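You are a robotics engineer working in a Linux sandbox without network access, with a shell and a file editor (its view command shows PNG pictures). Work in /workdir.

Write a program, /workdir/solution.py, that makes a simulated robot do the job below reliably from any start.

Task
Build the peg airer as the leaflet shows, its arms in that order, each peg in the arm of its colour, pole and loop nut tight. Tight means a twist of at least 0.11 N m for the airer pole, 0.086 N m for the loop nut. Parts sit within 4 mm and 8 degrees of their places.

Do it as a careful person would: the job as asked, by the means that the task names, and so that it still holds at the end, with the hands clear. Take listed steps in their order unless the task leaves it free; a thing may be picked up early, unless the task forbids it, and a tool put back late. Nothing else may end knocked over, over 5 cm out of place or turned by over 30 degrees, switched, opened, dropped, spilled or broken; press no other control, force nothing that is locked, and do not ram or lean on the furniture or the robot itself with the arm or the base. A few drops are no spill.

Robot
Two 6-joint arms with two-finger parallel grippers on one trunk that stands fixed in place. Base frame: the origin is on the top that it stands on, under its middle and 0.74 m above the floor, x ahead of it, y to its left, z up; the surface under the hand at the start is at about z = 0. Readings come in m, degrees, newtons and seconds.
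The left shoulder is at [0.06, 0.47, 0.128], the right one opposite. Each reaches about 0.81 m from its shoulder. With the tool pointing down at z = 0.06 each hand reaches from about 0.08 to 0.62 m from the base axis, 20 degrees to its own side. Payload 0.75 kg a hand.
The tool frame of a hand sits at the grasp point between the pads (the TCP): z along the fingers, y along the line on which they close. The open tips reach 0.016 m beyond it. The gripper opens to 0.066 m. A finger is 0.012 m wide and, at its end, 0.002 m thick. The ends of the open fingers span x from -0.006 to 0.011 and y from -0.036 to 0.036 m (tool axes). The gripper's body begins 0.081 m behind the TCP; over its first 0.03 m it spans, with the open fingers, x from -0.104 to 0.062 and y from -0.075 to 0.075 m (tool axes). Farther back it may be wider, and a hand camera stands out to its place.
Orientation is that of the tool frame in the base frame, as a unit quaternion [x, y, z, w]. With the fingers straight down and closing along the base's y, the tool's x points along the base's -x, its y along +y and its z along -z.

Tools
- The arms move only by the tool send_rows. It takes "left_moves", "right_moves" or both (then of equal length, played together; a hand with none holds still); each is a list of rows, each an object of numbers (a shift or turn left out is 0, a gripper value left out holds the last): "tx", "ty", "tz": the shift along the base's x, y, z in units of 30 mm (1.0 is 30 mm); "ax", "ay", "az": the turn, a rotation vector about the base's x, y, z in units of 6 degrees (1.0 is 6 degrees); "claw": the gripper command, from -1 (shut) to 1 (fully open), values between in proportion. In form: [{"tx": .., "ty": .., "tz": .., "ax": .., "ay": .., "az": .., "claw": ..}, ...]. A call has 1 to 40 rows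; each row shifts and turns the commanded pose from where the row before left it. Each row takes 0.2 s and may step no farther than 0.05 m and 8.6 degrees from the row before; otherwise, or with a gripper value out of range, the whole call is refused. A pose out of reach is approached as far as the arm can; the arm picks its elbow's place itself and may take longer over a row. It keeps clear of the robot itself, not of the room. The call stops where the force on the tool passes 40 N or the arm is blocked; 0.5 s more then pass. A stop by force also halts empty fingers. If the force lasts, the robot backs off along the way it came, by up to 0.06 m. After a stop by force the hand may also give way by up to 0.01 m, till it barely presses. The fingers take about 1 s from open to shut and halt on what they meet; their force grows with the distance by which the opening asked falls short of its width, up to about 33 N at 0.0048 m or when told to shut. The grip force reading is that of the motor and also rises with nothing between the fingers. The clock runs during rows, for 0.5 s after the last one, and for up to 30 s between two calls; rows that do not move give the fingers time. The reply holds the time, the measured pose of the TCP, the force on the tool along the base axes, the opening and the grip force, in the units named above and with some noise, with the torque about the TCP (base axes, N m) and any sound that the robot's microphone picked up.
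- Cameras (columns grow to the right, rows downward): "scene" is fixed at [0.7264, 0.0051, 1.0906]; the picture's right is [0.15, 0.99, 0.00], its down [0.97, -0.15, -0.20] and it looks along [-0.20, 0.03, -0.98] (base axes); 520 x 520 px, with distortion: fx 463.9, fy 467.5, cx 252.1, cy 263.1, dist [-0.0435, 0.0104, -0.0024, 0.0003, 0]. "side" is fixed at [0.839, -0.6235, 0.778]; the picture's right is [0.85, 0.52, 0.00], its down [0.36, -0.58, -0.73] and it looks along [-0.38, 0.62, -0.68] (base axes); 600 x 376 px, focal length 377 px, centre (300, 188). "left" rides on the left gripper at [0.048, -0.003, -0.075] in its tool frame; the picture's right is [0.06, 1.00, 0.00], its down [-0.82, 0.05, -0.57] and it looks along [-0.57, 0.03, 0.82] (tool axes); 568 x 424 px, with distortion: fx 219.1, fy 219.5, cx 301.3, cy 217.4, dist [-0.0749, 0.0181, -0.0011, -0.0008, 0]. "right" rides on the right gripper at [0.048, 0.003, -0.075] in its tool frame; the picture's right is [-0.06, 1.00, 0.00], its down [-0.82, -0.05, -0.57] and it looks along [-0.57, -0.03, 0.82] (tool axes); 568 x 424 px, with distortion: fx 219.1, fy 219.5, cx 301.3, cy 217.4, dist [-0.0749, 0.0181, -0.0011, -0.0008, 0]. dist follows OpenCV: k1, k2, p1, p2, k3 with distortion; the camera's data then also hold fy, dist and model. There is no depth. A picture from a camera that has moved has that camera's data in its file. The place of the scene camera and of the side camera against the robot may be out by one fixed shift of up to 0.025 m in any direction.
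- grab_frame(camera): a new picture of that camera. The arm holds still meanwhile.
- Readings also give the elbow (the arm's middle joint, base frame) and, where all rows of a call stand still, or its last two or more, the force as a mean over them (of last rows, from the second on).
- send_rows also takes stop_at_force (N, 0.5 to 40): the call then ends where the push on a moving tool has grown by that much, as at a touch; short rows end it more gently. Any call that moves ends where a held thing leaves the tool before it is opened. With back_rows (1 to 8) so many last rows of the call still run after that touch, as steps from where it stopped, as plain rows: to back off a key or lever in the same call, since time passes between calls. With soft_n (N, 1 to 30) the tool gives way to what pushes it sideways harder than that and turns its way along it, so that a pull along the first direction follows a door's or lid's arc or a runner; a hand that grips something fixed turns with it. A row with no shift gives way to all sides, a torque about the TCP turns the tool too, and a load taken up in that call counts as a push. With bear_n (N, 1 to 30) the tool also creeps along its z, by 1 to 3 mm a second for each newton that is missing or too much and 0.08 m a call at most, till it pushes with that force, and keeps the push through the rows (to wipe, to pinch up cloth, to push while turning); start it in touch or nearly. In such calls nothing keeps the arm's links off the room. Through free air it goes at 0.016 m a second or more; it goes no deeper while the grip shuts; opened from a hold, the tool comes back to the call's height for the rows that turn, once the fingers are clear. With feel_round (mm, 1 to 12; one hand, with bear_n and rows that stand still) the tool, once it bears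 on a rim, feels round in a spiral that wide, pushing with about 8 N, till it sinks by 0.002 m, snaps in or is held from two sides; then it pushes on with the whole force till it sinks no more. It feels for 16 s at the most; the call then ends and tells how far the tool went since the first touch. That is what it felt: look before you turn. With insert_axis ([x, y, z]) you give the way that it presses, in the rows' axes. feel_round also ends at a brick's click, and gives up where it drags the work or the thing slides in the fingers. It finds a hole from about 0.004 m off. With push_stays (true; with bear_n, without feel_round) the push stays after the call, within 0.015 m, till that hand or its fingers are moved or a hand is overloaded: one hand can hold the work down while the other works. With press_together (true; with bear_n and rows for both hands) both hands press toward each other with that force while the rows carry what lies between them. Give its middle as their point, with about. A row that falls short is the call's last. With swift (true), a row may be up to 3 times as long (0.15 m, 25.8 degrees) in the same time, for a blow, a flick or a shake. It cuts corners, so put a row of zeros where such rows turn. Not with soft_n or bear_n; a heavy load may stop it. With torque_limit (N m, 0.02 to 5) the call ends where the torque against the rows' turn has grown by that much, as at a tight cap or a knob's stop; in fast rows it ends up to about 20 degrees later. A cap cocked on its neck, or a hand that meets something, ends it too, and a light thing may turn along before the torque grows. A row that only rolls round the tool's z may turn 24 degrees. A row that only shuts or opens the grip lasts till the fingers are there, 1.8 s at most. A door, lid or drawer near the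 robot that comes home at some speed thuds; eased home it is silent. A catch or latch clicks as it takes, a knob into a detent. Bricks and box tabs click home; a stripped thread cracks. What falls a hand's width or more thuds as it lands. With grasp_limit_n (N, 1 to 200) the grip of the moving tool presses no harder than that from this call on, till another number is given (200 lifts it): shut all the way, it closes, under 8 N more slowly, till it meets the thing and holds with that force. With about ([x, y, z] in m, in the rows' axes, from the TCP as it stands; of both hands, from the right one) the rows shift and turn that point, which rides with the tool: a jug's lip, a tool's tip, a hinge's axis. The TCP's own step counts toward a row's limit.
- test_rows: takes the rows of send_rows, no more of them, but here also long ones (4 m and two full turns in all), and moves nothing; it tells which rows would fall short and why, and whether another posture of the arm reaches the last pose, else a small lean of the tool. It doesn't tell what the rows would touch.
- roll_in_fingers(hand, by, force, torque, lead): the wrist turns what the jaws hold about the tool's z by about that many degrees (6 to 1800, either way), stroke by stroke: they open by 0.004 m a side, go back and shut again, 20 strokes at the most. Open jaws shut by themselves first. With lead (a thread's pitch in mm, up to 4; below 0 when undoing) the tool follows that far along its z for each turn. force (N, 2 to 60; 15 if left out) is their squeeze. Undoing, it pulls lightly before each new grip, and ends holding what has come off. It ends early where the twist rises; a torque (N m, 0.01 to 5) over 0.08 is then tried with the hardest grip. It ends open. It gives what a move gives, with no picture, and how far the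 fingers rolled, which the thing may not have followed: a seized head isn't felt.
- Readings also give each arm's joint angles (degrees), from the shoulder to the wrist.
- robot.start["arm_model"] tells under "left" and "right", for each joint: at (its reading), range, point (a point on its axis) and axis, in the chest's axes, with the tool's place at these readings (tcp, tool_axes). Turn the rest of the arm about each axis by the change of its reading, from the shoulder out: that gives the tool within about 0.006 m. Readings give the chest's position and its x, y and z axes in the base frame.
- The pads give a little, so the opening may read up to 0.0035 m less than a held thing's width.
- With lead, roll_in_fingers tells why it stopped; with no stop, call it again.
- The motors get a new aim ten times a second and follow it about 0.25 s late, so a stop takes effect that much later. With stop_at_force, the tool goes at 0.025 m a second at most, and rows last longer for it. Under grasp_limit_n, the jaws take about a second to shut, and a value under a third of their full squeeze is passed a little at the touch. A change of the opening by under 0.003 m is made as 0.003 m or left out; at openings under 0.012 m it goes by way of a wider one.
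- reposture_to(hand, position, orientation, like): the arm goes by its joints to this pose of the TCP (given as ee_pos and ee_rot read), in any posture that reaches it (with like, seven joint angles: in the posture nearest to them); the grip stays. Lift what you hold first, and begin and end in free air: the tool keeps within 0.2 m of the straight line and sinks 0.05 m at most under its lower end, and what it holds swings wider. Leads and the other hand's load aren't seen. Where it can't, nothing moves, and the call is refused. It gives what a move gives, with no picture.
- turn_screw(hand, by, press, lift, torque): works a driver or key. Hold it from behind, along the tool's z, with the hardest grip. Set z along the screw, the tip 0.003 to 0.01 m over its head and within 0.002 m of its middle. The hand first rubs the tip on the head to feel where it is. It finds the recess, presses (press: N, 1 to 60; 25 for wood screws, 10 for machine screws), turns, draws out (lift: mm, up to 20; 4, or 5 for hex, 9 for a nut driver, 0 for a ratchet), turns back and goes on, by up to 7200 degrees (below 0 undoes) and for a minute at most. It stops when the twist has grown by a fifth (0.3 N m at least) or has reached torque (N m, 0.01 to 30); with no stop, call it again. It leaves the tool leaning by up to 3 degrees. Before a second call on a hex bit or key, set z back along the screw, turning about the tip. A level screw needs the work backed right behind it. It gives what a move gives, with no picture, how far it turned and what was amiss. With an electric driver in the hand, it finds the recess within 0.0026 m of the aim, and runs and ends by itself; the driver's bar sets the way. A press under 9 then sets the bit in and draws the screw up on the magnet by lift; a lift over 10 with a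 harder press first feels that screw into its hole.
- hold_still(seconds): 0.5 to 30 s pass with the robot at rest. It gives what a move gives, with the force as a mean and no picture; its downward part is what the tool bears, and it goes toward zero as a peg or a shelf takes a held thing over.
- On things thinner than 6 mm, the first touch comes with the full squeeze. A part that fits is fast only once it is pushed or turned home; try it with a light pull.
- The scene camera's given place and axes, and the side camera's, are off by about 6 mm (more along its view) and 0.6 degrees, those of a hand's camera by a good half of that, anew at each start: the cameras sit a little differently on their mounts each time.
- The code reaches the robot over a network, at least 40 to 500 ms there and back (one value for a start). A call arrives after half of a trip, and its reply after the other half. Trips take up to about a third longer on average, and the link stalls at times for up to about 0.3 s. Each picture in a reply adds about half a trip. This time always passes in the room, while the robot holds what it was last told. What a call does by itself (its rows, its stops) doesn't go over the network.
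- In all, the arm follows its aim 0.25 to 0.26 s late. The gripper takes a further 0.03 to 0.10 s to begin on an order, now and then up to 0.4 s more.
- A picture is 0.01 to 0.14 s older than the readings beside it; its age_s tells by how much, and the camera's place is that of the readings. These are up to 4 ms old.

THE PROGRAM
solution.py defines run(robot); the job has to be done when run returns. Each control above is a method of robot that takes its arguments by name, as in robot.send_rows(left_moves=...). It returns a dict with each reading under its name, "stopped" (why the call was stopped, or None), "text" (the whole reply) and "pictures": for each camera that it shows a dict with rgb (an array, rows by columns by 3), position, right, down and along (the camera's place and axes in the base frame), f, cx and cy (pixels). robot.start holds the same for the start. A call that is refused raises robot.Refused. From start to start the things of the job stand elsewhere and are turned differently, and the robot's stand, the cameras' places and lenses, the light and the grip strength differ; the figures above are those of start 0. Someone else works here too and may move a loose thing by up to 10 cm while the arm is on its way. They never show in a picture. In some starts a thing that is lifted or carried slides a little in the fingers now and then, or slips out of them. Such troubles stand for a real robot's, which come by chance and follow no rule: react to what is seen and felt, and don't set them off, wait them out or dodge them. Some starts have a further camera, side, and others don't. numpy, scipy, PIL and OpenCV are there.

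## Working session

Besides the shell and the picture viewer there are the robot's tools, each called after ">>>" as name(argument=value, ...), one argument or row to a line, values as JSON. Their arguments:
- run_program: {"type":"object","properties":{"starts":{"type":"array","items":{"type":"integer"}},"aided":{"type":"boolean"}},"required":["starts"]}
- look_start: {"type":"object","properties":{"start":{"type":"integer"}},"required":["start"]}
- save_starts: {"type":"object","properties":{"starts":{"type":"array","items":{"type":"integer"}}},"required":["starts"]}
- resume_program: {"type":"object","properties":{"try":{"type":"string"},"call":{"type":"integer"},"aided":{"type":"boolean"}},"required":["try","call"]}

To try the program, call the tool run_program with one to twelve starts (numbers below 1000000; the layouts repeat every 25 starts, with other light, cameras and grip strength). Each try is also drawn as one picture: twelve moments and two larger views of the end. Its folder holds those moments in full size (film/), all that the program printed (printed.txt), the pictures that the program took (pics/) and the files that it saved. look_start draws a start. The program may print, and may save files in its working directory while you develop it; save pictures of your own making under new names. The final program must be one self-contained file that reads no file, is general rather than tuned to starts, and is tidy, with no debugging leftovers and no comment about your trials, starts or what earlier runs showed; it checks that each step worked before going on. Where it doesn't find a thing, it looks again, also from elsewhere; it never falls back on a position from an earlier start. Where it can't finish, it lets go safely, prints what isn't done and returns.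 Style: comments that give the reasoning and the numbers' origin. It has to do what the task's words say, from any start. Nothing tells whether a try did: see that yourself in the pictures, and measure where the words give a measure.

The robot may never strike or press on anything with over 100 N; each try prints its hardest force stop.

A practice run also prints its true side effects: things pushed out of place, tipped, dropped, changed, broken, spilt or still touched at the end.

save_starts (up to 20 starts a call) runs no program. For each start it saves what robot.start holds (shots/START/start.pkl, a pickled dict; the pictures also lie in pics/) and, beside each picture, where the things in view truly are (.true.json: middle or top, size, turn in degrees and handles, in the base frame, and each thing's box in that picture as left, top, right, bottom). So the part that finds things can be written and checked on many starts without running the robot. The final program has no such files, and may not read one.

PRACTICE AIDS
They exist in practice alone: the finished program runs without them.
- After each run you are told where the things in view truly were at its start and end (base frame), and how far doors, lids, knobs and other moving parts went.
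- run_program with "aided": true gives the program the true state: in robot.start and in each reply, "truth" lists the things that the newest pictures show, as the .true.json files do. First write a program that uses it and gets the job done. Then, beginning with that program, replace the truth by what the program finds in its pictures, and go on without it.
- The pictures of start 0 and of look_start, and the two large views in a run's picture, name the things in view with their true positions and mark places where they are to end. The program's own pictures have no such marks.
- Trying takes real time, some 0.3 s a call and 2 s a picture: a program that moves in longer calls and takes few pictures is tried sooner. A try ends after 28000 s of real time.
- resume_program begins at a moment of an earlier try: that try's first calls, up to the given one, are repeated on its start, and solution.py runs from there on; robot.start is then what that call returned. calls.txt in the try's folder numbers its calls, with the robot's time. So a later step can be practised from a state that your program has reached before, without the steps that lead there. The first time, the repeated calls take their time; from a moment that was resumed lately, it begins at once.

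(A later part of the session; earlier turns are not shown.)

```bash
cd /workdir && cat src/f_plan.py
```

```text
# ---------------------------------------------------------------- planning

def skin(low, high):
    """Points at most 18 mm apart on the faces of a box that is given in mm."""
    P = np.array(list(itertools.product(*[np.linspace(a, b, (b - a) // 18 + 2) for a, b in zip(low, high)])))
    return P[((P == low) | (P == high)).any(1)] * MM


# The hand, for keeping clear of things: its two slides, the camera and the motor, after the robot's description.
HOUSING = np.concatenate([skin((-35, 24, -110), (30, 75, -62)), skin((-35, -75, -110), (30, -24, -62)),
                          skin((30, -25, -112), (62, 25, -72)), skin((-112, -28, -140), (30, 28, -81))])
FINGER = np.r_[np.linspace([(8, 0, 16), (8, 2.5, 16), (-1, 0, 16), (-1, 2.5, 16)],
                           [(20, 0, -37), (20, 22, -37), (-28, 0, -54), (-28, 22, -54)], 10).reshape(-1, 3) * MM, KNUCKLE]
# The middle of the pads in the tool's frame: the ends of the fingers lie 3 mm off its axis and 16 mm beyond the TCP.
PAD = np.array([3, 0, 9]) * MM

# The ways to hold each part: where the pads go on it, its width there, the hand's turns and leans to choose from (see
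# pointing), how far to rise to get clear, a cost for using it to set the part in (infinite: only for moving it about),
# and by how much the pads stay short of that point.
Grip = collections.namedtuple('Grip', 'pose width turns leans rise drawback short', defaults=[0, 0])
ALL_ROUND = range(0, 360, 12)
CROSSWISE = [*range(-144, -47, 8), *range(48, 145, 8)]
GRIPS = {
    # The foot is wider than the jaws, so it is dragged by its stud.
    'foot': [Grip(frame(Z * 30.7 * MM), 8 * MM, (66, 78, 90, 102, 114, 246, 258, 270, 282, 294), range(-32, 33, 8), 0.05)],
    'pole': [Grip(frame(Z * 79 * MM), 22 * MM, ALL_ROUND, range(-120, 121, 10), 0.095)],
    'hub': [Grip(frame(Z * 33 * MM), 22 * MM, ALL_ROUND, range(-40, 41, 5), 0.05)],
    # A bar is held near its tongue, which a slip then moves least; one that has fallen over, by its side or back.
    'arm': [Grip(frame(np.array([13, 0, 25]) * MM), 12 * MM, (0, 180), range(-42, 43, 4), 0.04),
            Grip(frame(np.array([44, 0, 25]) * MM), 12 * MM, (0, 180), range(-42, 43, 4), 0.04, 4),
            *[Grip(frame(np.array([x, 0, 25]) * MM, rx(roll)), width * MM, (0, 180), range(-48, 49, 8), 0.05, np.inf, 2 * MM)
              for x in (28, 48) for roll, width in ((90, 14), (-90, 14), (180, 12))]],
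    'disc': [Grip(frame(Z * 10 * MM), 52 * MM, ALL_ROUND, range(-40, 41, 5), 0.05)],
    # The fingers pass on either side of the nut's loop, or come from the side when it lies flat.
    'nut': [Grip(frame(Z * 11 * MM), 26 * MM, (0, 180), range(-120, 121, 5), 0.07),
            Grip(frame(Z * 11 * MM), 26 * MM, (-30, -15, 15, 30, 150, 165, 195, 210), range(-40, 41, 5), 0.07, 3),
            Grip(frame(Z * 7 * MM), 26 * MM, (90, 270), CROSSWISE, 0.07)],
    # A peg goes by its head; one that lies awkwardly, by its clip or with the fingertips.
    'peg': [Grip(frame(Z * 70 * MM), 26 * MM, ALL_ROUND, range(-144, 145, 8), 0.08),
            Grip(frame(Z * 75 * MM), 26 * MM, ALL_ROUND, range(-48, 49, 8), 0.08, 1),
            Grip(frame(Z * 38 * MM), 12.5 * MM, ALL_ROUND, CROSSWISE, 0.05, np.inf),
            Grip(frame(Z * 70 * MM), 26 * MM, ALL_ROUND, CROSSWISE, 0.04, np.inf, 5 * MM)],
}
# The poses in which a part can be let go on the table to take it another way. A bar that has fallen over is let go part
# of the way round, with its ring on the table, and rolls onto the next face.
STOPS = {'pole': [frame(), frame(Z * 11 * MM, ry(90))], 'hub': [frame()], 'disc': [frame()],
         'nut': [frame(), frame(Z * 14 * MM, rx(100))], 'peg': [frame(Z * 7 * MM, ry(85)), frame()],
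         'arm': [frame(Z * MM, ry(7.5))] + [frame(Z * height * MM, ry(pitch) @ rx(side * roll)) for height, pitch, roll in
                                            ((38, 22, 18), (68, 35, 12), (80, 28, 105)) for side in (1, -1)]}
HEAD, HEAD_WIDTH = 76 * MM * Z, 26 * MM     # the top of a peg
# The turn after which a part fits again; round parts are tried every 12 degrees.
PERIOD = {'foot': 360, 'pole': 12, 'hub': 72, 'arm': 360, 'disc': 12, 'nut': 12, 'peg': 12}
# The hand's lean at which its camera sees both the part and the place it goes to, and the leeway on that.
LIKED_LEAN = {'pole': (0, 10), 'hub': (5, 25), 'arm': (-18, 20), 'disc': (5, 25), 'nut': (0, 20), 'peg': (25, 45)}
# A way to take a part: indices into the grip's turns and leans, the gap beside each finger, and whether the hand comes
# along its fingers rather than from above.
Way = collections.namedtuple('Way', 'cost turn lean spare slanted grip')


def grasp(grip, turn, lean):
    """The tool's frame in the frame of the part."""
    return grip.pose @ frame(R=pointing(turn, lean)) @ frame(-PAD - grip.short * Z)


def settled(body, T):
    """The pose that a body comes to when it is let go in the pose T: a bar drops onto its nearest face."""
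    if body.kind != 'arm':
        return T
    return frame(T[:3, 3] * [1, 1, 0], rz(bearing(T[:3, 0]))) @ max((rest[0] for rest in RESTS['arm'][1:]), key=lambda rest: rest[2, :3] @ T[2, :3])


def cheapest(ways, then):
    """The least cost, with its way, of taking a part and then doing what costs then[turn, lean]."""
    return min([(way.cost + then[way.turn, way.lean], way) for way in ways], default=(np.inf, None))


def approach(arm, T, retreat, lenient=False):
    """Postures along a straight retreat from the tool frame T, or None where the arm cannot follow it."""
    path = []
    for share in (0, 0.2, 0.55, 1):
        q = arm.joints(shifted(T, retreat * share), 0.604 if lenient else 0.598)
        if q is None or (path and max(abs(q - path[-1])) > 30):
            return None
        # Leave room for corrections: off the joints' ends, a folded elbow and a straight wrist.
        if q[2] > 141 or not 15 - 5 * lenient < q[4] < 118 + 3 * lenient or max(abs(q[[3, 5]])) > 160 + 8 * lenient:
            return None
        path.append(q)
    return path


def spheres(arm, path, width):
    """The centres of spheres that cover the arm in each posture of the path, and their radii."""
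    hand = np.concatenate(fingers(FINGER, min(width, OPEN)) + [HOUSING])
    P = []
    for q in path:
        T, (_, (shoulder, _, elbow, wrist, _, _), axes) = arm.tool(q), arm.chain(q)
        crook, wide = shoulder + rz(q[0]) @ ry(q[1]) @ (UPPER_ARM * Z), 18 * MM * axes[2]
        bends = [shoulder, crook + wide, elbow + wide, elbow - wide, crook - wide, shoulder, elbow, wrist, apply(T, -0.14 * Z)]
        links = np.delete(np.linspace(bends[:-1], bends[1:], 8), [2, 5], 1).reshape(-1, 3)
        P.append(np.r_[apply(T, hand), links])
    return np.array(P), np.repeat([0, 5 * MM, 40 * MM], [2 * len(FINGER), len(HOUSING), len(links)])


class Limb:
    """An arm as an obstacle for the other one, with 20 mm to spare."""

    def __init__(self, arm, path):
        P, radius = spheres(arm, path, OPEN)
        self.T, self.points, self.radius = frame(), P.reshape(-1, 3), np.tile(radius, len(P)) + 0.02
        self.tree = KDTree(self.points)

    def distance(self, P):
        distance, nearest = self.tree.query(P)
        return distance - self.radius[nearest]


class Scene:
    """What is on the table, and how to move among it. Lenient plans accept closer shaves, as a last resort."""

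    def __init__(self):
        self.things = []
        self.shunned = []       # tool frames at which something went wrong; a new try keeps off them
        self.rack = None        # the parts tray, with its rack for five pegs
        self.table = None       # the area that is surely table top: the hull of all that stands on it
        self.canopy = None      # the room that the airer needs

    def gaps(self, P, radius, skip=None):
        """The least gap of each set of spheres to the table and to each thing, up to 40 mm."""
        gaps = [(P[..., 2] - radius).min(-1)]
        for thing in self.things:
            if thing is not skip:
                corners = apply(thing.T, thing.points)
                near = np.all((P > corners.min(0) - 0.04 - radius[:, None]) & (P < corners.max(0) + 0.04 + radius[:, None]), -1)
                distance = np.ones(near.shape)
                distance[near] = thing.distance(P[near])
                gaps.append((distance - radius).min(-1))
        return np.minimum(np.stack(gaps, -1), 0.04)

    def arm_gaps(self, arm, path, width):
        return self.gaps(*spheres(arm, path, width), arm.load)

    def body_gaps(self, body, poses):
        return self.gaps(np.array([apply(T, body.points) for T in poses]), np.zeros(len(body.points)), body)

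    def route(self, arm, goal):
        """A path by the joints to the goal, which lifts the shoulder on the way as far as it takes to pass clear."""
        t = np.linspace(0, 1, 41)[:, None]
        best = 0, None
        for lift, fold in itertools.product((0, 4, 8, 13, 20, 30, 40), (0, 0.8)):
            path = arm.q + (goal - arm.q) * (t - 0.9 * np.sin(2 * np.pi * t) / (2 * np.pi))
            path += np.sin(np.pi * t) * [0, -lift, np.clip(135 - path[20, 2], 0, fold * lift), 0, 0, 0]
            gaps = self.arm_gaps(arm, path, arm.width)
            if arm.load:
                gaps = np.minimum(gaps, self.body_gaps(arm.load, [arm.tool(q) @ arm.held for q in path]))
            # Ask for 25 mm of air, but near either end only for what the hand has there.
            needed = np.clip(np.minimum(gaps[0] + 0.08 * t, gaps[-1] + 0.08 * (1 - t)), MM, 0.025)
            room = np.min(1 + (gaps - needed)[2:-2] / np.maximum(needed[2:-2], 5 * MM))
            best = max(best, (room, path), key=first)
            if room > 0.85:
                break
        if best[1] is None:
            note('  route', arm.q, goal, gaps.min(0) / MM, gaps.argmin(0))
            raise Trouble(f'the {arm.name} arm has no clear way')
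        return best[1]

    def costs(self, arm, tools, retreats, width, lenient=False):
        """How awkward each tool frame is to come to and leave; infinite where it cannot be done."""
        tips = np.concatenate(fingers(FINGER[:4], width))
        paths = [approach(arm, T, retreat, lenient) if T[2, 2] < 0.1 and apply(T, tips)[:, 2].min() > -MM else None
                 for T, retreat in zip(tools, retreats)]
        reached = [k for k, path in enumerate(paths) if path]
        costs = np.full(len(paths), np.inf)
        if reached:
            q = np.array([paths[k] for k in reached])
            gaps = self.arm_gaps(arm, q.reshape(-1, 6), width).reshape(len(q), 4, -1).min(1)
            # Rolls near their ends, a stretched elbow and a straight wrist make the hand less exact.
            strain = (q[..., 3] / 200) ** 2 + (q[..., 5] / 250) ** 4
            strain += ((np.maximum([52, 40] - q[..., [2, 4]], 0) / [15, 30]) ** 2).sum(-1)
            crowding = 3 * np.exp(-gaps / (6 * MM)).sum(1)
            costs[reached] = np.where(gaps.min(1) > (-4 * MM if lenient else MM), strain.max(1) + crowding, np.inf)
            for k, T in itertools.product(reached, self.shunned):
                distance, angle = apart(tools[k], T)
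                costs[k] += 3 * (distance < 0.1) * max(1 - angle / 25, 0)
        return costs

    @contextlib.contextmanager
    def imagining(self, absent=(), present=()):
        """The scene without some of its things and with some others."""
        real = self.things
        self.things = [thing for thing in real if thing not in absent] + list(present)
        try:
            yield
        finally:
            self.things = real

    def grasps(self, arm, grip, pose, spare, slanted=False, lenient=False):
        """The cost of each grasp, by turn and lean, on a body in that pose."""
        tools = [pose @ grasp(grip, turn, lean) for turn in grip.turns for lean in grip.leans]
        retreats = [grip.rise * (-T[:3, 2] if slanted else Z) for T in tools]
        costs = self.costs(arm, tools, retreats, grip.width + 2 * spare, lenient)
        # Nothing but the body may come between the fingertips as they shut.
        shut, reached = np.concatenate(fingers(FINGER[:12], grip.width + 4 * MM)), np.flatnonzero(costs < np.inf)
        if len(reached):
            gaps = self.gaps(np.array([apply(tools[k], shut) for k in reached]), np.zeros(len(shut)))
            costs[reached[gaps.min(1) < -MM]] = np.inf
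        return costs.reshape(-1, len(grip.leans))

    def lifts(self, body, retreat):
        """Whether the body comes free along the retreat; what it stands or hangs in only lets it go straight up."""
        gaps = self.body_gaps(body, [shifted(body.T, retreat * share) for share in np.linspace(0, 1, 26)])
        return np.all((gaps[0] < -2 * MM) & (body.T[2, 2] > 0.98 and norm(retreat[:2]) == 0) | (gaps[5:] > -MM))

    def picks(self, arm, body, grip, lenient=False):
        """Each way to take the body up from where it is."""
        ways = []
        for spare, slanted in [(8 * MM, False), (4 * MM, False), (5 * MM, True)]:
            if not ways if slanted else self.lifts(body, grip.rise * Z):
                costs = self.grasps(arm, grip, body.T, spare, slanted, lenient) + (spare < 8 * MM)
                for i, j in np.argwhere(costs < np.inf):
                    T = body.T @ grasp(grip, grip.turns[i], grip.leans[j])
                    if not slanted or self.lifts(body, -grip.rise * T[:3, 2]):
                        ways.append(Way(costs[i, j], i, j, spare, slanted, grip))
        return ways

    def puts(self, arm, body, grip, pose, rise):
        """The cost of letting go in that pose, by the grasp's turn and lean; the body may be turned as it looks alike."""
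        period = PERIOD[body.kind]
        turns = grip.turns if period == 360 else ALL_ROUND
        with self.imagining([body]):
            costs = self.grasps(arm, grip._replace(turns=turns, rise=rise), shifted(pose, 6 * MM * Z), 4 * MM)
        return np.array([costs[abs(wrap(np.array(turns) - turn, period)) <= 6].min(0) for turn in grip.turns])

    def holes(self):
        """The poses of pegs that hang in the rack, whose holes are 43 mm apart."""
        return [self.rack.T @ frame(np.array([-103, 43 * k, 9.5]) * MM) for k in range(-2, 3)]

    def free_holes(self, peg):
        """Those in which the peg would touch nothing but the rack."""
        return [T for T in self.holes() if np.sum(self.body_gaps(peg, [T]) < 4 * MM) == 1]

    def free_places(self, body, arms, rest):
        """Poses in which the body can rest on the table or a tray, the roomiest places first."""
        def distance(P):
            return np.min([thing.distance(P) for thing in self.things if thing is not body], 0)

        corners = apply(rest, body.points)
        rest = shifted(rest, -(corners.min(0) + corners.max(0)) / 2 * [1, 1, 0])
        patch = np.concatenate([circle(24) * r for r in np.linspace(0, min(np.ptp(corners, axis=0)[:2].max() / 2 + 0.012, 0.05), 6)])
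        P = np.array(list(itertools.product(np.arange(0.28, 0.7, 0.02), np.arange(-0.6, 0.6, 0.02), (0, 4 * MM))))
        # A place has level ground under it, nothing on it, and is well outside the airer.
        on_table = self.table.find_simplex((P[:, None] + patch)[..., :2]).min(1) >= 0
        borne = (P[:, 2] == 0) | (distance(P[:, None] + patch - MM * Z).max(1) < 0)
        empty = distance(P[:, None] + np.r_[patch + MM * Z, patch + 0.015 * Z]).min(1) > 0
        P = P[on_table & borne & empty & (norm(P - self.canopy.T[:3, 3]) > 0.22)]
        headroom = distance(P[:, None] + np.outer(np.arange(0.09, 0.3, 0.04), Z)).min(1)
        P, worth = P[headroom > 0.03], headroom[headroom > 0.03]
        # A hand can lean most freely about 0.45 m from its shoulder.
        for arm in arms:
            worth -= 2 * (norm((P - arm.shoulder)[:, :2]) - 0.45) ** 2
        for _ in range(8):
            if len(P):
                best = P[worth.argmax()]
                poses = [frame(best, rz(turn)) @ rest for turn in range(0, 360, 30)]
                shadows = [apply(T, body.points) * [1, 1, 0] + (best[2] + 2 * MM) * Z for T in poses]
                yield [T for T, S in zip(poses, shadows) if distance(S).min() > MM and self.table.find_simplex(S[:, :2]).min() >= 0]
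                P, worth = P[norm(P - best) > 0.06], worth[norm(P - best) > 0.06]

    def mounts(self, arm, body, goal, rise):
        """For each grip that will do for setting the body in, the cost by the grasp's turn and lean."""
        liked, within = LIKED_LEAN[body.kind]
        return [(grip, self.puts(arm, body, grip, goal, rise) + ((np.array(grip.leans) - liked) / within) ** 2 + grip.drawback)
                for grip in GRIPS[body.kind] if grip.drawback < np.inf]

    def plan(self, arms, body, goal, rise, lenient=False):
        """How to take the body so that the first arm can set it in at goal: (arm, way, where to put it down first)."""
        mounts = self.mounts(arms[0], body, goal, rise)
        cost, way = min((cheapest(self.picks(arms[0], body, grip, lenient), then) for grip, then in mounts), key=first)
        if cost < np.inf:
            note('  direct', body, cost, way.grip.leans[way.lean], way[3:5], way.grip.drawback, lenient)
            return arms[0], way, None
        return self.detour(arms, body, mounts, rise, lenient)

    def retake(self, arm, body, mounts):
        """The least cost of taking an imagined body for one of the mounts."""
        with self.imagining(present=[body]):
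            return min(np.min(self.grasps(arm, grip, body.T, 8 * MM) + then) for grip, then in mounts)

    def detour(self, arms, body, mounts, rise, lenient=False):
        """How to move the body to where the first arm can take it for one of the mounts: (arm, way, pose), or None.

        Pegs go into the rack if they can. The search ends at a good enough cost, and grows less choosy as it goes on.
        """
        berths = [Body('berth', None, thing.T) for thing in self.things
                  if thing.kind == 'peg' and thing.T[2, 3] < 3 * MM < thing.T[2, 2] - 0.9 and thing is not body and not lenient]
        rests = STOPS[body.kind][:1 if body.kind == 'peg' else 5]
        if body.kind == 'arm' and body.T[2, 2] < -0.7:
            # A bar on its back takes two moves; the first only brings it onto its side.
            rests, mounts = STOPS['arm'][5:], [(grip, 0) for grip in GRIPS['arm'][2:4]]
        for arm, grip in itertools.product(arms, GRIPS[body.kind]):
            ways = self.picks(arm, body, grip, lenient)
            if not ways:
                continue
            best, enough = (np.inf, None, None), 10
            with self.imagining([body], [self.canopy, *berths]):
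                holes = self.free_holes(body) if grip is GRIPS['peg'][0] else []
                for stops in itertools.chain([holes], *[self.free_places(body, {arm, arms[0]}, rest) for rest in rests]):
                    for stop in stops:
                        cost, way = cheapest(ways, self.mounts(arm, body, stop, rise)[0][1] if stops is holes else
                                             self.puts(arm, body, grip, stop, 0.04))
                        if cost < best[0]:
                            cost += self.retake(arms[0], Body(body.kind, body.colour, settled(body, stop)), mounts)
                            best = min(best, (cost, way, stop), key=first)
                    if best[0] < enough:
                        break
                    enough += 0.5
            if best[0] < np.inf:
                note('  via', body, best[2][:3, 3] / MM, best[2][2, 2], best[0], grip.leans[best[1].lean], grip.width, grip.short, lenient)
                return arm, *best[1:]

    def presses(self, arms, pegs, homes):
        """The cost, and each arm's tool frame and retreat, for holding two pegs by their heads at the same time."""
        total, chosen, limbs = 0, [], []
        ways = np.array(list(itertools.product(range(0, 360, 15), range(5, 66, 10))))
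        for arm, peg, home in zip(arms, pegs, homes):
            tools = [frame(apply(home, HEAD), pointing(*way)) @ frame(-PAD) for way in ways]
            retreats = [0.055 * unit(Z - 2 * T[:3, 2]) for T in tools]
            with self.imagining([peg], limbs):
                costs = self.costs(arm, tools, retreats, 38 * MM) + ((ways[:, 1] - 25) / 25) ** 2
            if costs.min() == np.inf:
                return np.inf, None
            total += costs.min()
            chosen.append((tools[costs.argmin()], retreats[costs.argmin()]))
            limbs.append(Limb(arm, approach(arm, *chosen[-1])))
        return total, chosen

    def work_spot(self, arms, leaflet, trays):
        """Where to build: the left hand must reach straight down onto the nut, which it can within 0.53 m of its
        shoulder.

        The spot is as near to the right arm as that allows, with the foot off the trays and the pegs' tips off the
        leaflet.
        """
        P = np.array(list(itertools.product(np.arange(0.3, 0.55, 3 * MM), np.arange(-0.1, 0.25, 3 * MM), [0])))
        rim = P[:, None] + circle(48) * 0.068 + 3 * MM * Z
        tips = P[:, None] + circle(48) * 0.155 + 0.083 * Z
        P = P[np.min([apply(inv(leaflet.T), tips)[..., 2]] + [tray.distance(rim) for tray in trays], (0, 2)) > 4 * MM]
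        left, right = [norm((P - arm.shoulder)[:, :2]) for arm in arms]
        return P[np.argmin(right + 5 * np.maximum(left - 0.53, 0))]
```

```bash
cd /workdir && grep -v "^ *fit\|stroke\|seat " runs/042_start203/log.txt | cut -c1-200 | tail -120
```

```text
420 c242 p44 refit white pole 0.9  58 [-0.05 -0.1 0.01 -0.11 0.09 0. ] | err [0.3, -1.0, -0.1] tilt 0/0
420 c242 p44 direction [4. 4.1 1.3 0.4 0.4 0.4 0.5 0.6 0.8 1.1 1.6 2.6]
420 c242 p44 mount white hub
420 c242 p44 direct white hub 3.8 10 (0.008, False) 0 False
426 c244 p45 refit white hub 0.96  113 [ 2.8 0.8 -0. 0. -0. 0.6] | err [-0.3, -0.5, -1.2] tilt 0/0
429 c246 p45 settle 0 [-0.56 -0.02 -0.6 ]
430 c247 p45 grip white hub 20.7
440 c251 p46 refit white hub 0.92  72 [ 0.05 -0.11 -0.18 0.07 -0.21 0.43] | err [0.3, -0.8, 0.0] tilt 1/1
440 c251 p46 refit white pole 0.0  16 [-0.01 -0.02 0. -0. 0. 0. ] | err [0.3, -1.1, -0.1] tilt 0/0
442 c253 p47 refit white hub 0.94  72 [ 0.05 -0.1 -0.21 0.09 -0.18 0.42] | err [-0.3, 0.1, -0.0] tilt 0/0
442 c253 p47 refit white pole 0.14  24 [-0.89 0.73 -0. 0.01 0.01 0. ] | err [0.3, -1.1, -0.1] tilt 0/0
442 c253 p47 refit slate foot 0.27 [11, -9] 150 [ 2. -2.1 0. 0. 0. 0. ] | err [0.3, -1.1, -0.1] tilt 0/0
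442 c253 p47 TROUBLE the airer is not where it was
444 c255 p47 SEARCH slate foot | err [0.2, -0.4, 0.0] tilt 0/0
492 c272 p55 refit grey arm tray 0.72  324 [ 0. -2.2 0.3 -0.2 -0. -0.2]
492 c272 p55 refit red arm 0.93  164 [-0.22 0.16 0.01 -0.03 0. -0.17] | err [0.2, 0.7, 0.4] tilt 0/0
492 c272 p55 refit yellow arm 0.59  176 [-0.11 0.97 -0.03 -0.03 0. -0.12] | err [-0.2, 1.4, 1.0] tilt 0/0
492 c272 p55 refit green arm 0.78  241 [-0.01 0.46 -0.01 -0.05 -0. 0.06] | err [0.3, 0.8, 0.4] tilt 0/0
492 c272 p55 refit blue arm 0.58  124 [-0.05 -0.47 0.02 0. -0.01 -0.11] | err [0.3, 0.6, 0.0] tilt 0/0
492 c272 p55 refit pink arm 0.68  218 [-0.17 0.59 -0.01 -0.06 0. -0.13] | err [-0.3, 1.6, 0.5] tilt 0/0
492 c272 p55 refit grey parts tray 0.58  600 [-0.7 2.7 0.1 -0.1 0.1 0.5] | err [-0.3, 0.1, 0.4] tilt 0/0
492 c272 p55 refit white nut 0.9  201 [ 2.2 1.7 -0.1 0. -0. -0. ] | err [-0.6, -0.3, 0.2] tilt 0/0
492 c272 p55 refit slate disc 0.62  151 [ 3.2 1.8 -0. -0. -0. 0. ] | err [0.1, -0.3, -0.3] tilt 0/0
492 c272 p55 refit red peg 0.87  350 [ 2.1 2.4 -0. 0. -0. 0.5] | err [0.8, -1.0, -1.1] tilt 89/89
492 c272 p55 refit green peg 0.83  230 [-0.08 0.03 -0.07 0.01 -0.02 -0. ] | err [0.1, -0.5, -0.0] tilt 0/0
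492 c272 p55 refit blue peg 0.69  319 [ 1.9 0.2 -0.1 0. 0. 0. ] | err [-0.2, -0.2, -0.9] tilt 0/0
492 c272 p55 refit pink peg 0.55  261 [-0. 1.2 -0.3 -0. -0. -0. ] | err [-0.4, -0.7, -0.6] tilt 0/0
492 c272 p55 refit slate foot 0.69 [266, 194] 542 [ 0.04 -0.24 0. 0. 0. 0. ] | err [0.3, -0.6, 0.0] tilt 0/0
492 c272 p55 refit white pole 0.83  237 [ 0.08 -0.49 0.4 -0.66 -0.06 -0. ] | err [0.3, -0.2, 0.4] tilt 1/0
492 c272 p55 mount white hub
502 c274 p56 refit white hub 0.83  72 [ 0.08 -0.14 -0.16 -0.01 -0.35 0.13] | err [-0.2, -0.3, -0.6] tilt 1/0
502 c274 p56 refit white pole 0.26  18 [ 0.25 -0.14 0. -0. -0. 0. ] | err [0.3, -0.6, 0.0] tilt 0/0
504 c276 p57 refit white hub 0.84  72 [ 0.07 -0.12 -0.17 0.02 -0.38 0.1 ] | err [-0.3, 0.2, -0.0] tilt 0/0
504 c276 p57 refit white pole 0.18  28 [ 0.25 -0.13 0. -0. -0. 0. ] | err [0.3, -0.6, 0.0] tilt 0/0
504 c276 p57 refit slate foot 0.26 [10, -10] 150 [ 3.1 -0.9 0. 0. 0. 0. ] | err [0.3, -0.6, 0.0] tilt 0/0
504 c276 p57 TROUBLE the airer is not where it was
514 c280 p58 refit white hub 0.91  72 [ 0.07 -0.12 -0.19 -0.05 -0.39 0.04] | err [0.1, -0.3, -0.1] tilt 0/0
524 c288 p58 SEARCH slate foot | err [0.2, -0.8, 0.0] tilt 0/0
540 c297 p62 refit grey arm tray 0.76  386 [-0.22 0.33 0.15 -0.17 -0.06 0.1 ]
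540 c297 p62 refit red arm 0.91  216 [-0.22 0.23 0.04 0.01 -0.01 -0.09] | err [0.1, 0.9, 0.5] tilt 0/0
540 c297 p62 refit yellow arm 0.92  175 [-0.09 0.37 -0.01 -0. -0.01 0.11] | err [-0.4, 1.8, 1.0] tilt 0/0
540 c297 p62 refit green arm 0.9  221 [-0.17 0.18 -0.01 -0.03 -0.01 -0.02] | err [0.1, 1.0, 0.4] tilt 0/0
540 c297 p62 refit blue arm 0.83  174 [-0.37 0.17 -0.01 0. -0.01 -0.07] | err [-0.0, 0.7, 0.0] tilt 0/0
540 c297 p62 refit pink arm 0.91  170 [-0.17 0.2 0.01 -0.02 -0. 0.14] | err [-0.6, 1.8, 0.5] tilt 0/0
540 c297 p62 refit grey parts tray 0.56  275 [ 1.7 0.8 -0.1 0. 0.1 -0. ] | err [1.5, 0.9, 0.3] tilt 0/0
540 c297 p62 refit white hub 0.96  168 [-0.29 -0.09 -0.12 -0.01 -0.02 0.49] | err [-0.5, -0.2, -0.8] tilt 0/0
540 c297 p62 refit slate foot 0.88  461 [-0.06 -0.12 0. 0. 0. 0. ] | err [0.2, -0.9, 0.0] tilt 0/0
540 c297 p62 refit white pole 0.96  207 [ 0.03 -0.16 0.66 -0.35 -0.07 -0. ] | err [0.1, -0.6, 0.7] tilt 0/0
540 c297 p62 mount white hub
540 c297 p62 direct white hub 3.9 10 (0.008, False) 0 False
550 c299 p63 refit white hub 0.03  113 [ 0.2 1.3 0. 0. -0. 0. ] | err [40.5, -40.2, -0.8] tilt 0/0
550 c299 p63 SEARCH white hub | err [-0.7, -0.1, -1.1] tilt 0/0
588 c309 p67 refit grey parts tray 0.71  436 [-2.1 -1.5 0.1 -0.1 -0. -0.2] | err [-0.6, -0.5, 0.4] tilt 0/0
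588 c309 p67 refit white nut 0.9  203 [-0.03 0.02 0.01 0. -0.06 -0.04] | err [-0.7, -0.3, 0.2] tilt 0/0
588 c309 p67 refit slate disc 0.88  81 [-0.11 -0.08 0.06 -0.01 -0.01 -0. ] | err [0.0, -0.4, -0.2] tilt 0/0
588 c309 p67 refit red peg 0.91  268 [ 0.14 -0.14 0.03 -0.02 0.01 -0.19] | err [0.8, -1.0, -1.1] tilt 89/89
588 c309 p67 refit yellow peg 0.85  234 [-0.08 -0.14 -0.09 0. 0. 0. ] | err [-0.0, -0.5, -0.2] tilt 0/0
588 c309 p67 refit green peg 0.95  268 [-0.29 -0.1 -0.14 0.01 0.02 -0. ] | err [-0.2, -0.6, -0.2] tilt 0/0
588 c309 p67 refit blue peg 0.87  154 [-0.07 -0.34 0.11 0.02 -0.02 -0. ] | err [-0.3, -0.5, -0.8] tilt 0/0
588 c309 p67 refit pink peg 0.84  233 [ 0.11 0.31 -0.18 -0.01 0. -0. ] | err [-0.3, -0.4, 0.0] tilt 0/0
588 c309 p67 direct white hub 4.2 -15 (0.008, False) 0 False
598 c311 p68 refit white hub 0.96  108 [ 0.12 0.1 -0.1 -0.01 0.01 -0.14] | err [-0.6, -0.0, -1.2] tilt 0/0
604 c315 p68 settle 2 [ 0.62 -0.02 -0.34]
606 c316 p68 grip white hub 19.7
620 c321 p69 refit white hub 0.86  66 [-0.37 -0.07 0.02 0.08 -0.57 -0.45] | err [-1.0, -0.5, -1.1] tilt 1/1
620 c321 p69 refit white pole 0.0  13 [ 0.32 0.02 -0. 0. -0. 0. ] | err [0.2, -0.9, 0.0] tilt 0/0
622 c323 p70 refit white hub 0.89  66 [-0.54 -0.06 0.3 0.07 0.03 -0.42] | err [-0.3, -0.6, -0.8] tilt 1/1
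622 c323 p70 refit white pole 0.0  13 [ 0.25 -0.01 -0. -0. -0. -0. ] | err [0.2, -0.9, 0.0] tilt 0/0
623 c324 p70 settle 1 [ 0.06 -0.46 0.69]
686 c388 p71 refit white hub 0.91  61 [-0.9 0.1 -0.1 -0.2 3.9 -0.6] | err [-0.5, -0.3, -0.8] tilt 2/2
686 c388 p71 height [ 2.6 0.4 -0.3] True
692 c393 p72 refit airer 0.81  160 [ 2.4 -0.4 0. 0. 0. 3.1] | err [-0.5, -0.3, -0.5] tilt 0/0
692 c393 p72 refit white hub 0.96  108 [ 0.11 -0.05 -0.57 -0.14 -0.33 0.05] | err [-0.5, -0.4, -1.1] tilt 0/0
692 c393 p72 mount red arm
692 c393 p72 via green arm [ 340. -110.7 1. ] 0.99 7.14 -26 0.01 0 False
736 c396 p73 refit green arm 0.85  99 [ 0.27 -0.91 0.04 0.07 -0.01 0.06] | err [0.3, 0.1, 0.5] tilt 0/0
742 c401 p73 settle 3 [ 0.17 0.42 -0.27]
744 c402 p73 grip green arm 10.9
754 c406 p74 refit green arm 0.82  66 [-0.7 0.2 0. 0.1 1.5 -0.1] | err [1.0, -1.2, -0.3] tilt 9/8
764 c414 p74 TROUBLE the red arm cannot be picked up
764 c414 p74 mount red arm
764 c414 p74 SEARCH red arm | err [-0.2, 0.4, 1.5] tilt 0/0
840 c426 p78 refit grey arm tray 0.73  357 [ 1. 2. -0.2 0.1 0.1 -0.1] | err [1.3, -0.1, 0.3] tilt 0/0
840 c426 p78 refit yellow arm 0.9  410 [ 0.4 -1.4 0.3 0.2 -0. -0.1] | err [0.1, 0.4, 1.5] tilt 0/0
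840 c426 p78 refit green arm 0.85  349 [-0.19 -0.59 0.01 -0.02 0.06 0.23] | err [0.2, -1.8, 0.9] tilt 7/8
840 c426 p78 refit blue arm 0.85  434 [ 0.39 -0. 0.07 0.08 0.05 0.09] | err [0.3, 0.7, 0.2] tilt 0/0
840 c426 p78 refit pink arm 0.88  476 [ 0.52 -0.96 0.31 0.2 -0.05 0.06] | err [-0.2, 0.8, 1.1] tilt 0/0
840 c426 p78 TROUBLE the red arm cannot be picked up
840 c426 p78 mount red arm
840 c426 p78 SEARCH red arm | err [-0.3, 0.6, 1.4] tilt 0/0
913 c437 p82 refit grey arm tray 0.74  357 [-0.1 0.24 -0. 0.05 0.03 0. ] | err [1.2, 0.2, 0.3] tilt 0/0
913 c437 p82 refit yellow arm 0.91  409 [-0.1 0.13 0.06 0.07 0.01 -0.02] | err [0.0, 0.5, 1.6] tilt 0/0
913 c437 p82 refit green arm 0.86  347 [-0.21 0.03 -0.01 -0.01 0.07 0.04] | err [0.1, -1.8, 0.9] tilt 7/8
913 c437 p82 refit blue arm 0.85  434 [-0.08 0.08 0.02 0.07 0.06 0.04] | err [0.2, 0.8, 0.3] tilt 0/0
913 c437 p82 refit pink arm 0.85  475 [-0.15 0.05 0.21 0.13 -0.03 -0.02] | err [-0.3, 0.8, 1.5] tilt 1/0
913 c437 p82 TROUBLE the red arm cannot be picked up
913 c437 p82 mount red arm
913 c437 p82 SEARCH red arm | err [-0.3, 0.4, 1.1] tilt 0/0
986 c448 p86 refit grey arm tray 0.76  356 [-0.13 -0.25 -0.12 0.05 0.03 -0.01] | err [1.1, -0.1, 0.1] tilt 0/0
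986 c448 p86 refit yellow arm 0.92  411 [-0.06 0.09 0.09 0.1 -0.01 0.02] | err [-0.1, 0.6, 1.8] tilt 1/0
986 c448 p86 refit green arm 0.86  349 [-0.01 -0.06 -0.02 0.01 0.07 -0.06] | err [0.0, -1.9, 0.9] tilt 7/8
986 c448 p86 refit blue arm 0.87  438 [-0.1 0.05 -0.02 0.04 0.06 0. ] | err [0.1, 0.9, 0.3] tilt 0/0
986 c448 p86 refit pink arm 0.88  468 [-0.07 -0.08 0.03 0.04 -0. -0. ] | err [-0.4, 0.8, 1.5] tilt 1/0
986 c448 p86 TROUBLE the red arm cannot be picked up
986 c448 p86 mount red arm
986 c448 p86 SEARCH red arm | err [-0.2, 0.5, 1.3] tilt 0/0
1059 c459 p90 refit grey arm tray 0.76  355 [ 0.25 -0.09 -0.06 0.06 -0.01 0.06] | err [1.4, -0.2, 0.1] tilt 0/0
1059 c459 p90 refit yellow arm 0.88  408 [ 0.18 -0.17 0.03 0.06 -0.01 0.04] | err [0.0, 0.4, 1.9] tilt 1/0
1059 c459 p90 refit green arm 0.86  346 [ 0.27 -0.02 0.01 -0.01 0.07 -0.06] | err [0.2, -1.9, 0.9] tilt 7/8
1059 c459 p90 refit blue arm 0.85  435 [ 0.09 -0.03 0.04 0.05 0.04 -0.02] | err [0.2, 0.8, 0.3] tilt 1/0
1059 c459 p90 refit pink arm 0.87  471 [ 0.03 0.02 0.06 0.04 0. -0.03] | err [-0.3, 0.8, 1.6] tilt 1/0
1059 c459 p90 TROUBLE the red arm cannot be picked up
1059 c459 p90 mount red arm
1059 c459 p90 SEARCH red arm | err [-0.1, 0.5, 1.2] tilt 0/0
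1132 c470 p94 refit grey arm tray 0.74  356 [ 0.06 0.17 0.04 0.03 0.04 -0.03] | err [1.4, -0.0, 0.1] tilt 0/0
1132 c470 p94 refit yellow arm 0.91  406 [ 0.04 0.11 0.03 0.09 -0.01 -0.04] | err [0.1, 0.5, 2.1] tilt 1/0
1132 c470 p94 refit green arm 0.87  345 [-0.1 0.02 0.02 -0.03 0.07 0.11] | err [0.3, -1.8, 1.0] tilt 7/8
1132 c470 p94 refit blue arm 0.87  430 [-0.01 0.09 0.04 0.07 0.05 -0.09] | err [0.3, 0.9, 0.5] tilt 1/0
1132 c470 p94 refit pink arm 0.89  472 [ 0.02 0.04 0.1 0.08 -0.01 -0.01] | err [-0.3, 0.8, 1.8] tilt 1/0
1132 c470 p94 TROUBLE the red arm cannot be picked up
```

```bash
cd /workdir && sed -n '/^class Body/,$p' src/d_shapes.py; cat /tmp/t7.py
```

```text
class Body:
    """A thing on the table, at the pose T."""

    def __init__(self, kind, colour, T=None):
        self.kind, self.colour, self.T = kind, colour, T
        self.strayed = False    # it has to be looked for before T is trusted
        self.glimpses = []      # a view from a grasp that was called off, which adds depth to the next one
        self.drawn, unseen = SHAPES[kind]
        self.solids = [solid for solid in self.drawn + unseen if not isinstance(solid, Pocket)]
        self.points = np.concatenate([solid.edges(X + Z)[0][::2] for solid in self.solids])

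    def __str__(self):
        return f'{self.colour} {self.kind}'

    def distance(self, P):
        P = apply(inv(self.T), P)
        return np.min([solid.distance(P) for solid in self.solids], 0)

    def outline(self, view, others=()):
        """The points of the outline that the view can show: place, tangent, way out of the body, and sort of solid."""
        eye, R = view.T[:3, 3], self.T[:3, :3]
        edges = [solid.edges(apply(inv(self.T), eye)) for solid in self.drawn]
        sort = np.repeat([type(solid) for solid in self.drawn], [len(edge[0]) for edge in edges])
        P, along, a, b = [column @ R.T for column in joined(edges)]
        P += self.T[:3, 3]
        sight = unit(eye - P)
        out = unit(np.cross(along, sight))
        out *= np.sign(np.sum(out * (a + b), 1))[:, None]
        keep = (np.sum(a * sight, 1) * np.sum(b * sight, 1) < 0) & view.shows(view.project(P))
        # Metal mirrors what is round it, so its edges only count from close by, or where it lies flat.
        keep &= (sort != Metal) | (norm(eye - P) < 0.09) | (R[2, 2] < 0.5)
        P, along, out, sight, sort = [column[keep] for column in (P, along, out, sight, sort)]
        # Walk along the ray just beside each point: it must not run into the body itself, nor into another body in
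        # front, nor into one of the same colour behind.
        mouth = sort == Pocket
        beside = (P + 0.3 * MM * np.where(mouth[:, None], R[:, 2], out))[:, None]
        ray = sight[:, None] * (np.r_[0:4, 4:40:3, 40:160:6] * MM)[:, None]
        keep = (self.distance(beside + ray).min(1) > 0) & (mouth | (self.distance(beside - ray).min(1) > 0))
        near = [other for other in others if other is not self and norm(other.T[:3, 3] - self.T[:3, 3]) < 0.25]
        for other in near:
            keep &= other.distance(beside + ray[:, 4:]).min(1) > 0
        alike = np.array([other.colour == self.colour for other in near])
        if alike.any():
            shaded = np.array([np.sum(np.cumsum(other.distance(beside - 1.4 * ray) < 0, 1) > 0, 1) for other in near])
            keep &= mouth | (shaded.max(0) == 0) | ~alike[shaded.argmax(0)]
        return P[keep], along[keep], out[keep], sort[keep]


def edge_search(view, uv, normal, colour, metal, reach):
    """How many pixels out along each normal the body's true edge lies, and how sure that is, from 0 to 1.

    An edge is a peak in the change of colour, near where it is expected, at which the body's colour fades outward.
    """
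    steps = np.arange(-reach - 2, reach + 2.1, 0.5)
    line = uv[:, None] + normal[:, None] * steps[:, None]
    profile = np.mean([view.colours(line + k * normal[:, None, ::-1] * [-1, 1]) for k in (-1, 0, 1)], 0)
    change = norm(profile[:, 2:] - profile[:, :-2])[:, 2:-2]
    like = likeness(colour, profile, graded=True)
    before, here, after, steps = change[:, :-2], change[:, 1:-1], change[:, 2:], steps[4:-4]
    fading = np.where(metal[:, None], 0.5, np.clip(like[:, :-8] - like[:, 8:], 0, 1))
    worth = (here >= before) * (here > after) * here / (here + 10) * fading
    pick = np.arange(len(uv)), (worth * np.exp(-0.5 * (steps / reach) ** 2)).argmax(1)
    # A parabola through the peak gives the fraction of a pixel.
    bulge = np.maximum(2 * here - before - after, 1e-6)
    return steps[pick[1]] + 0.25 * np.clip((after - before) / bulge, -1, 1)[pick], worth[pick]


def fit(bodies, views, spread, others=(), pivot=None, reaches=(8, 5, 3, 2)):
    """Moves the bodies, as one, till their outlines lie on edges in the views, looking ever fewer pixels far.

    The spread says how far they may be off along (mm) and about (degrees) the pivot's axes. Returns the support, which
    is the share of outline points that found an edge, and their number; five more are counted as not found, so that a
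    scrap of outline proves little.
    """
    starts = [body.T for body in bodies]
    pivot = frame(starts[0][:3, 3]) if pivot is None else pivot
    spread = np.array(spread) * np.repeat([MM, DEG], 3)
    x, wider = np.zeros(6), collections.Counter()
    for reach in reaches:
        rows, misses, worths = [np.zeros((0, 6))], [[]], [[]]
        for body, view in itertools.product(bodies, views):
            P, along, out, sort = body.outline(view, others)
            if len(P) < 5:
                continue
            uv = view.project(P)
            slope = (view.project(P[:, None] + np.eye(3) * 1e-4) - uv[:, None]) / 1e-4
            normal = unit(np.einsum('ni,nij->nj', along, slope))[:, ::-1] * [-1, 1]
            pull = np.einsum('nij,nj->ni', slope, normal)
            side = np.sign(np.sum(pull * out, 1))[:, None]
            # What a clip's edges all miss by is its turn, not its place.
            clip, before = sort == Clip, wider[body, view]
            uv += normal * side * clip[:, None] * before
            miss, worth = edge_search(view, uv, normal * side, body.colour, sort == Metal, reach)
            most = 2 * MM * norm(pull).mean()
            wider[body, view] = np.clip(before + (clip * worth) @ miss / (clip @ worth + 0.2), -most, most)
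            miss -= clip * (wider[body, view] - before)
            rows.append(side * np.c_[pull @ pivot[:3, :3], np.cross(P - pivot[:3, 3], pull) @ pivot[:3, :3]] * spread)
            misses.append(miss)
            worths.append(worth)
        J, miss, worth = np.concatenate(rows), np.concatenate(misses), np.concatenate(worths)
        # Least squares in units of the spread, reweighted so that stray edges count for little.
        step = np.zeros(6)
        for _ in range(5):
            weight = worth / (1 + ((miss - J @ step) / (reach / 4)) ** 2)
            step = np.linalg.solve(J.T @ (J * weight[:, None]) + 2 * np.eye(6), J.T @ (weight * miss) - 2 * x)
        x += step
        for body, start in zip(bodies, starts):
            body.T = pivot @ twist(x * spread) @ inv(pivot) @ start
    return np.sum((abs(miss - J @ step) < 1.2) & (worth > 0.08)) / (len(miss) + 5), len(miss) + 5
exec(open('/workdir/dev/replay.py').read())
note=lambda *a:print(*a)
J,v=job_at('040_start164',42); s=J.scene
s.table = Delaunay(np.concatenate([apply(t.T, t.points) for t in s.things] + [[a.shoulder for a in J.arms]])[:, :2])
s.canopy=Body('canopy',None,frame([.408,.071,0]))
def take(a,b,w): print('take',b,w[:5]); return True
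def put(a,T): print('put',T[:3,3]); J.last.T=T
def take(a,b,w): print('take',b,w[:5]); J.last=b; return True
J.take=take; J.withdraw=lambda a:0; J.put_down=put
t=time.time()
try: J.fetch(J.left,J.pole,J.place(J.pole,J.foot))
except Trouble as e: print(e)
print(time.time()-t)
```

```bash
cd /workdir && grep "seat" runs/042_start203/log.txt | tail -66 | cut -c1-150 | awk 'NR%2==1'; sed -n '/def seat/,/^    def [a-r]/p' src/a_core.py
```

```text
172 c77 p27 seat 10 [3.0, -1.1, -1.7, -10.1, -10.3] [[0.2, 0.3, -10.3, 0.0]] floor -9.5
335 c180 p40 seat 13 [2.8, -2.4, -6.8, -8.4, -12.7, -18.3, -18.7] [[-1.3, 1.3, -18.7, 0.0]] floor -8.5
685 c386 p70 seat 62 [5.5, -1.4, -6.5, -15.1, -15.5, -24.3, -29.5, -34.1, -34.6, -34.9, -35.5, -35.6, -36.5, -37.0, -37.8, -39.3, -39.5, -39.6, -39.2,
    def seat(self, point, place, rim, floor, press=7 * MM, widest=7 * MM):
        """Lowers a point of the tool onto a place by feel, and tells whether it came to rest on something.

        The point is at height rim where the parts first meet, and at floor where they sit. The force readings are too
        rough for this, so touch is told by the point lagging behind its aim by press, at about 1 N a millimetre. If
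        that happens above the floor, the hand circles ever wider, up to widest, till the part drops in.
        """
        here = apply(self.tool(), point)
        place, bottom = np.array(place[:2]), place[2] - 10 * MM
        wanted = here[2]
        radius, phase, offset = 0, 0, np.zeros(3)
        per_metre = JOINT[1] / norm(here[:2] - self.shoulder[:2]) / DEG
        slack = self.lowering(0.1 * MM)
        for _ in range(90):
            inside = here[2] < rim - 4 * MM
            stalled = here[2] - wanted > press
            if here[2] < bottom or stalled and (here[2] < floor + 2.5 * MM or radius > widest):
                break
            if inside:
                # Once the parts engage, they know better than the camera where the axis is.
                place += 0.3 * (here[:2] - place)
            aim = self.aim + slack + self.joint_step(np.r_[place - here[:2], 0] * (0.25 if stalled else 0.5))
            slack = 0
            if stalled:
                # The spiral grows by about 0.8 mm a turn, less than the 1 mm of play that it looks for.
                radius = max(radius + 0.25 * MM, 1.5 * MM)
                aims = []
                for _ in range(2):
                    phase += 55
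                    aim = aim + self.joint_step(rz(phase) @ X * radius - offset)
                    offset = rz(phase) @ X * radius
                    aims.append(aim)
            else:
                aim, radius, offset = aim - self.joint_step(offset), 0, np.zeros(3)
                # Long steps while nothing can be in the way, short ones near the rim and the floor.
                room = min(wanted, here[2]) - (floor if inside else rim)
                if room > 14 * MM and here[2] - wanted < 3 * MM:
                    wanted -= 6 * MM
                    aims = [aim + self.joint_step(-6 * MM * Z * k / 2) for k in (1, 2)]
                else:
                    wanted -= 2.5 * MM
                    aims = [aim + per_metre * 2.5 * MM]
            self.steer(aims)
            here = apply(self.tool(), point)
            wanted = min(wanted, here[2])
            trace(here[:2] - place, here[2] - rim, radius)
        note('  seat', traced(), 'floor', (floor - rim) / MM)
        # Take the push off, lest the hand jump when it lets go.
        self.steer([self.aim - per_metre * (here[2] - wanted) - self.joint_step(offset)])
        return stalled

    def pressing(self, point):
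```

```bash
cd /workdir && grep -n "TROUBLE\|STOP\|stopped" runs/042_start210/log.txt | cut -c1-200; cat runs/042_start210/printed.txt | tail -20
```

```text
398:1384 c835 p117 STOP stopped in row 6 (right hand): the force on the tool passed its limit at 40 N (the readings are from after the stop); the commanded pose is now the measured one 
399:1385 c837 p117 TROUBLE the right arm was stopped
448:1497 c900 p125 TROUBLE the pink peg is not where it was
549:1715 c1012 p143 TROUBLE the pink peg is not where it was
644:1878 c1071 p157 TROUBLE the pink peg is not where it was
706:1976 c1090 p165 TROUBLE the pink peg is not where it was
The white pole is screwed down with 0.36 N m.
The white nut is screwed down with 0.30 N m.
['TROUBLE the right arm was stopped', 'TROUBLE the pink peg is not where it was', 'TROUBLE the pink peg is not where it was', 'TROUBLE the pink peg is not where it was']
```

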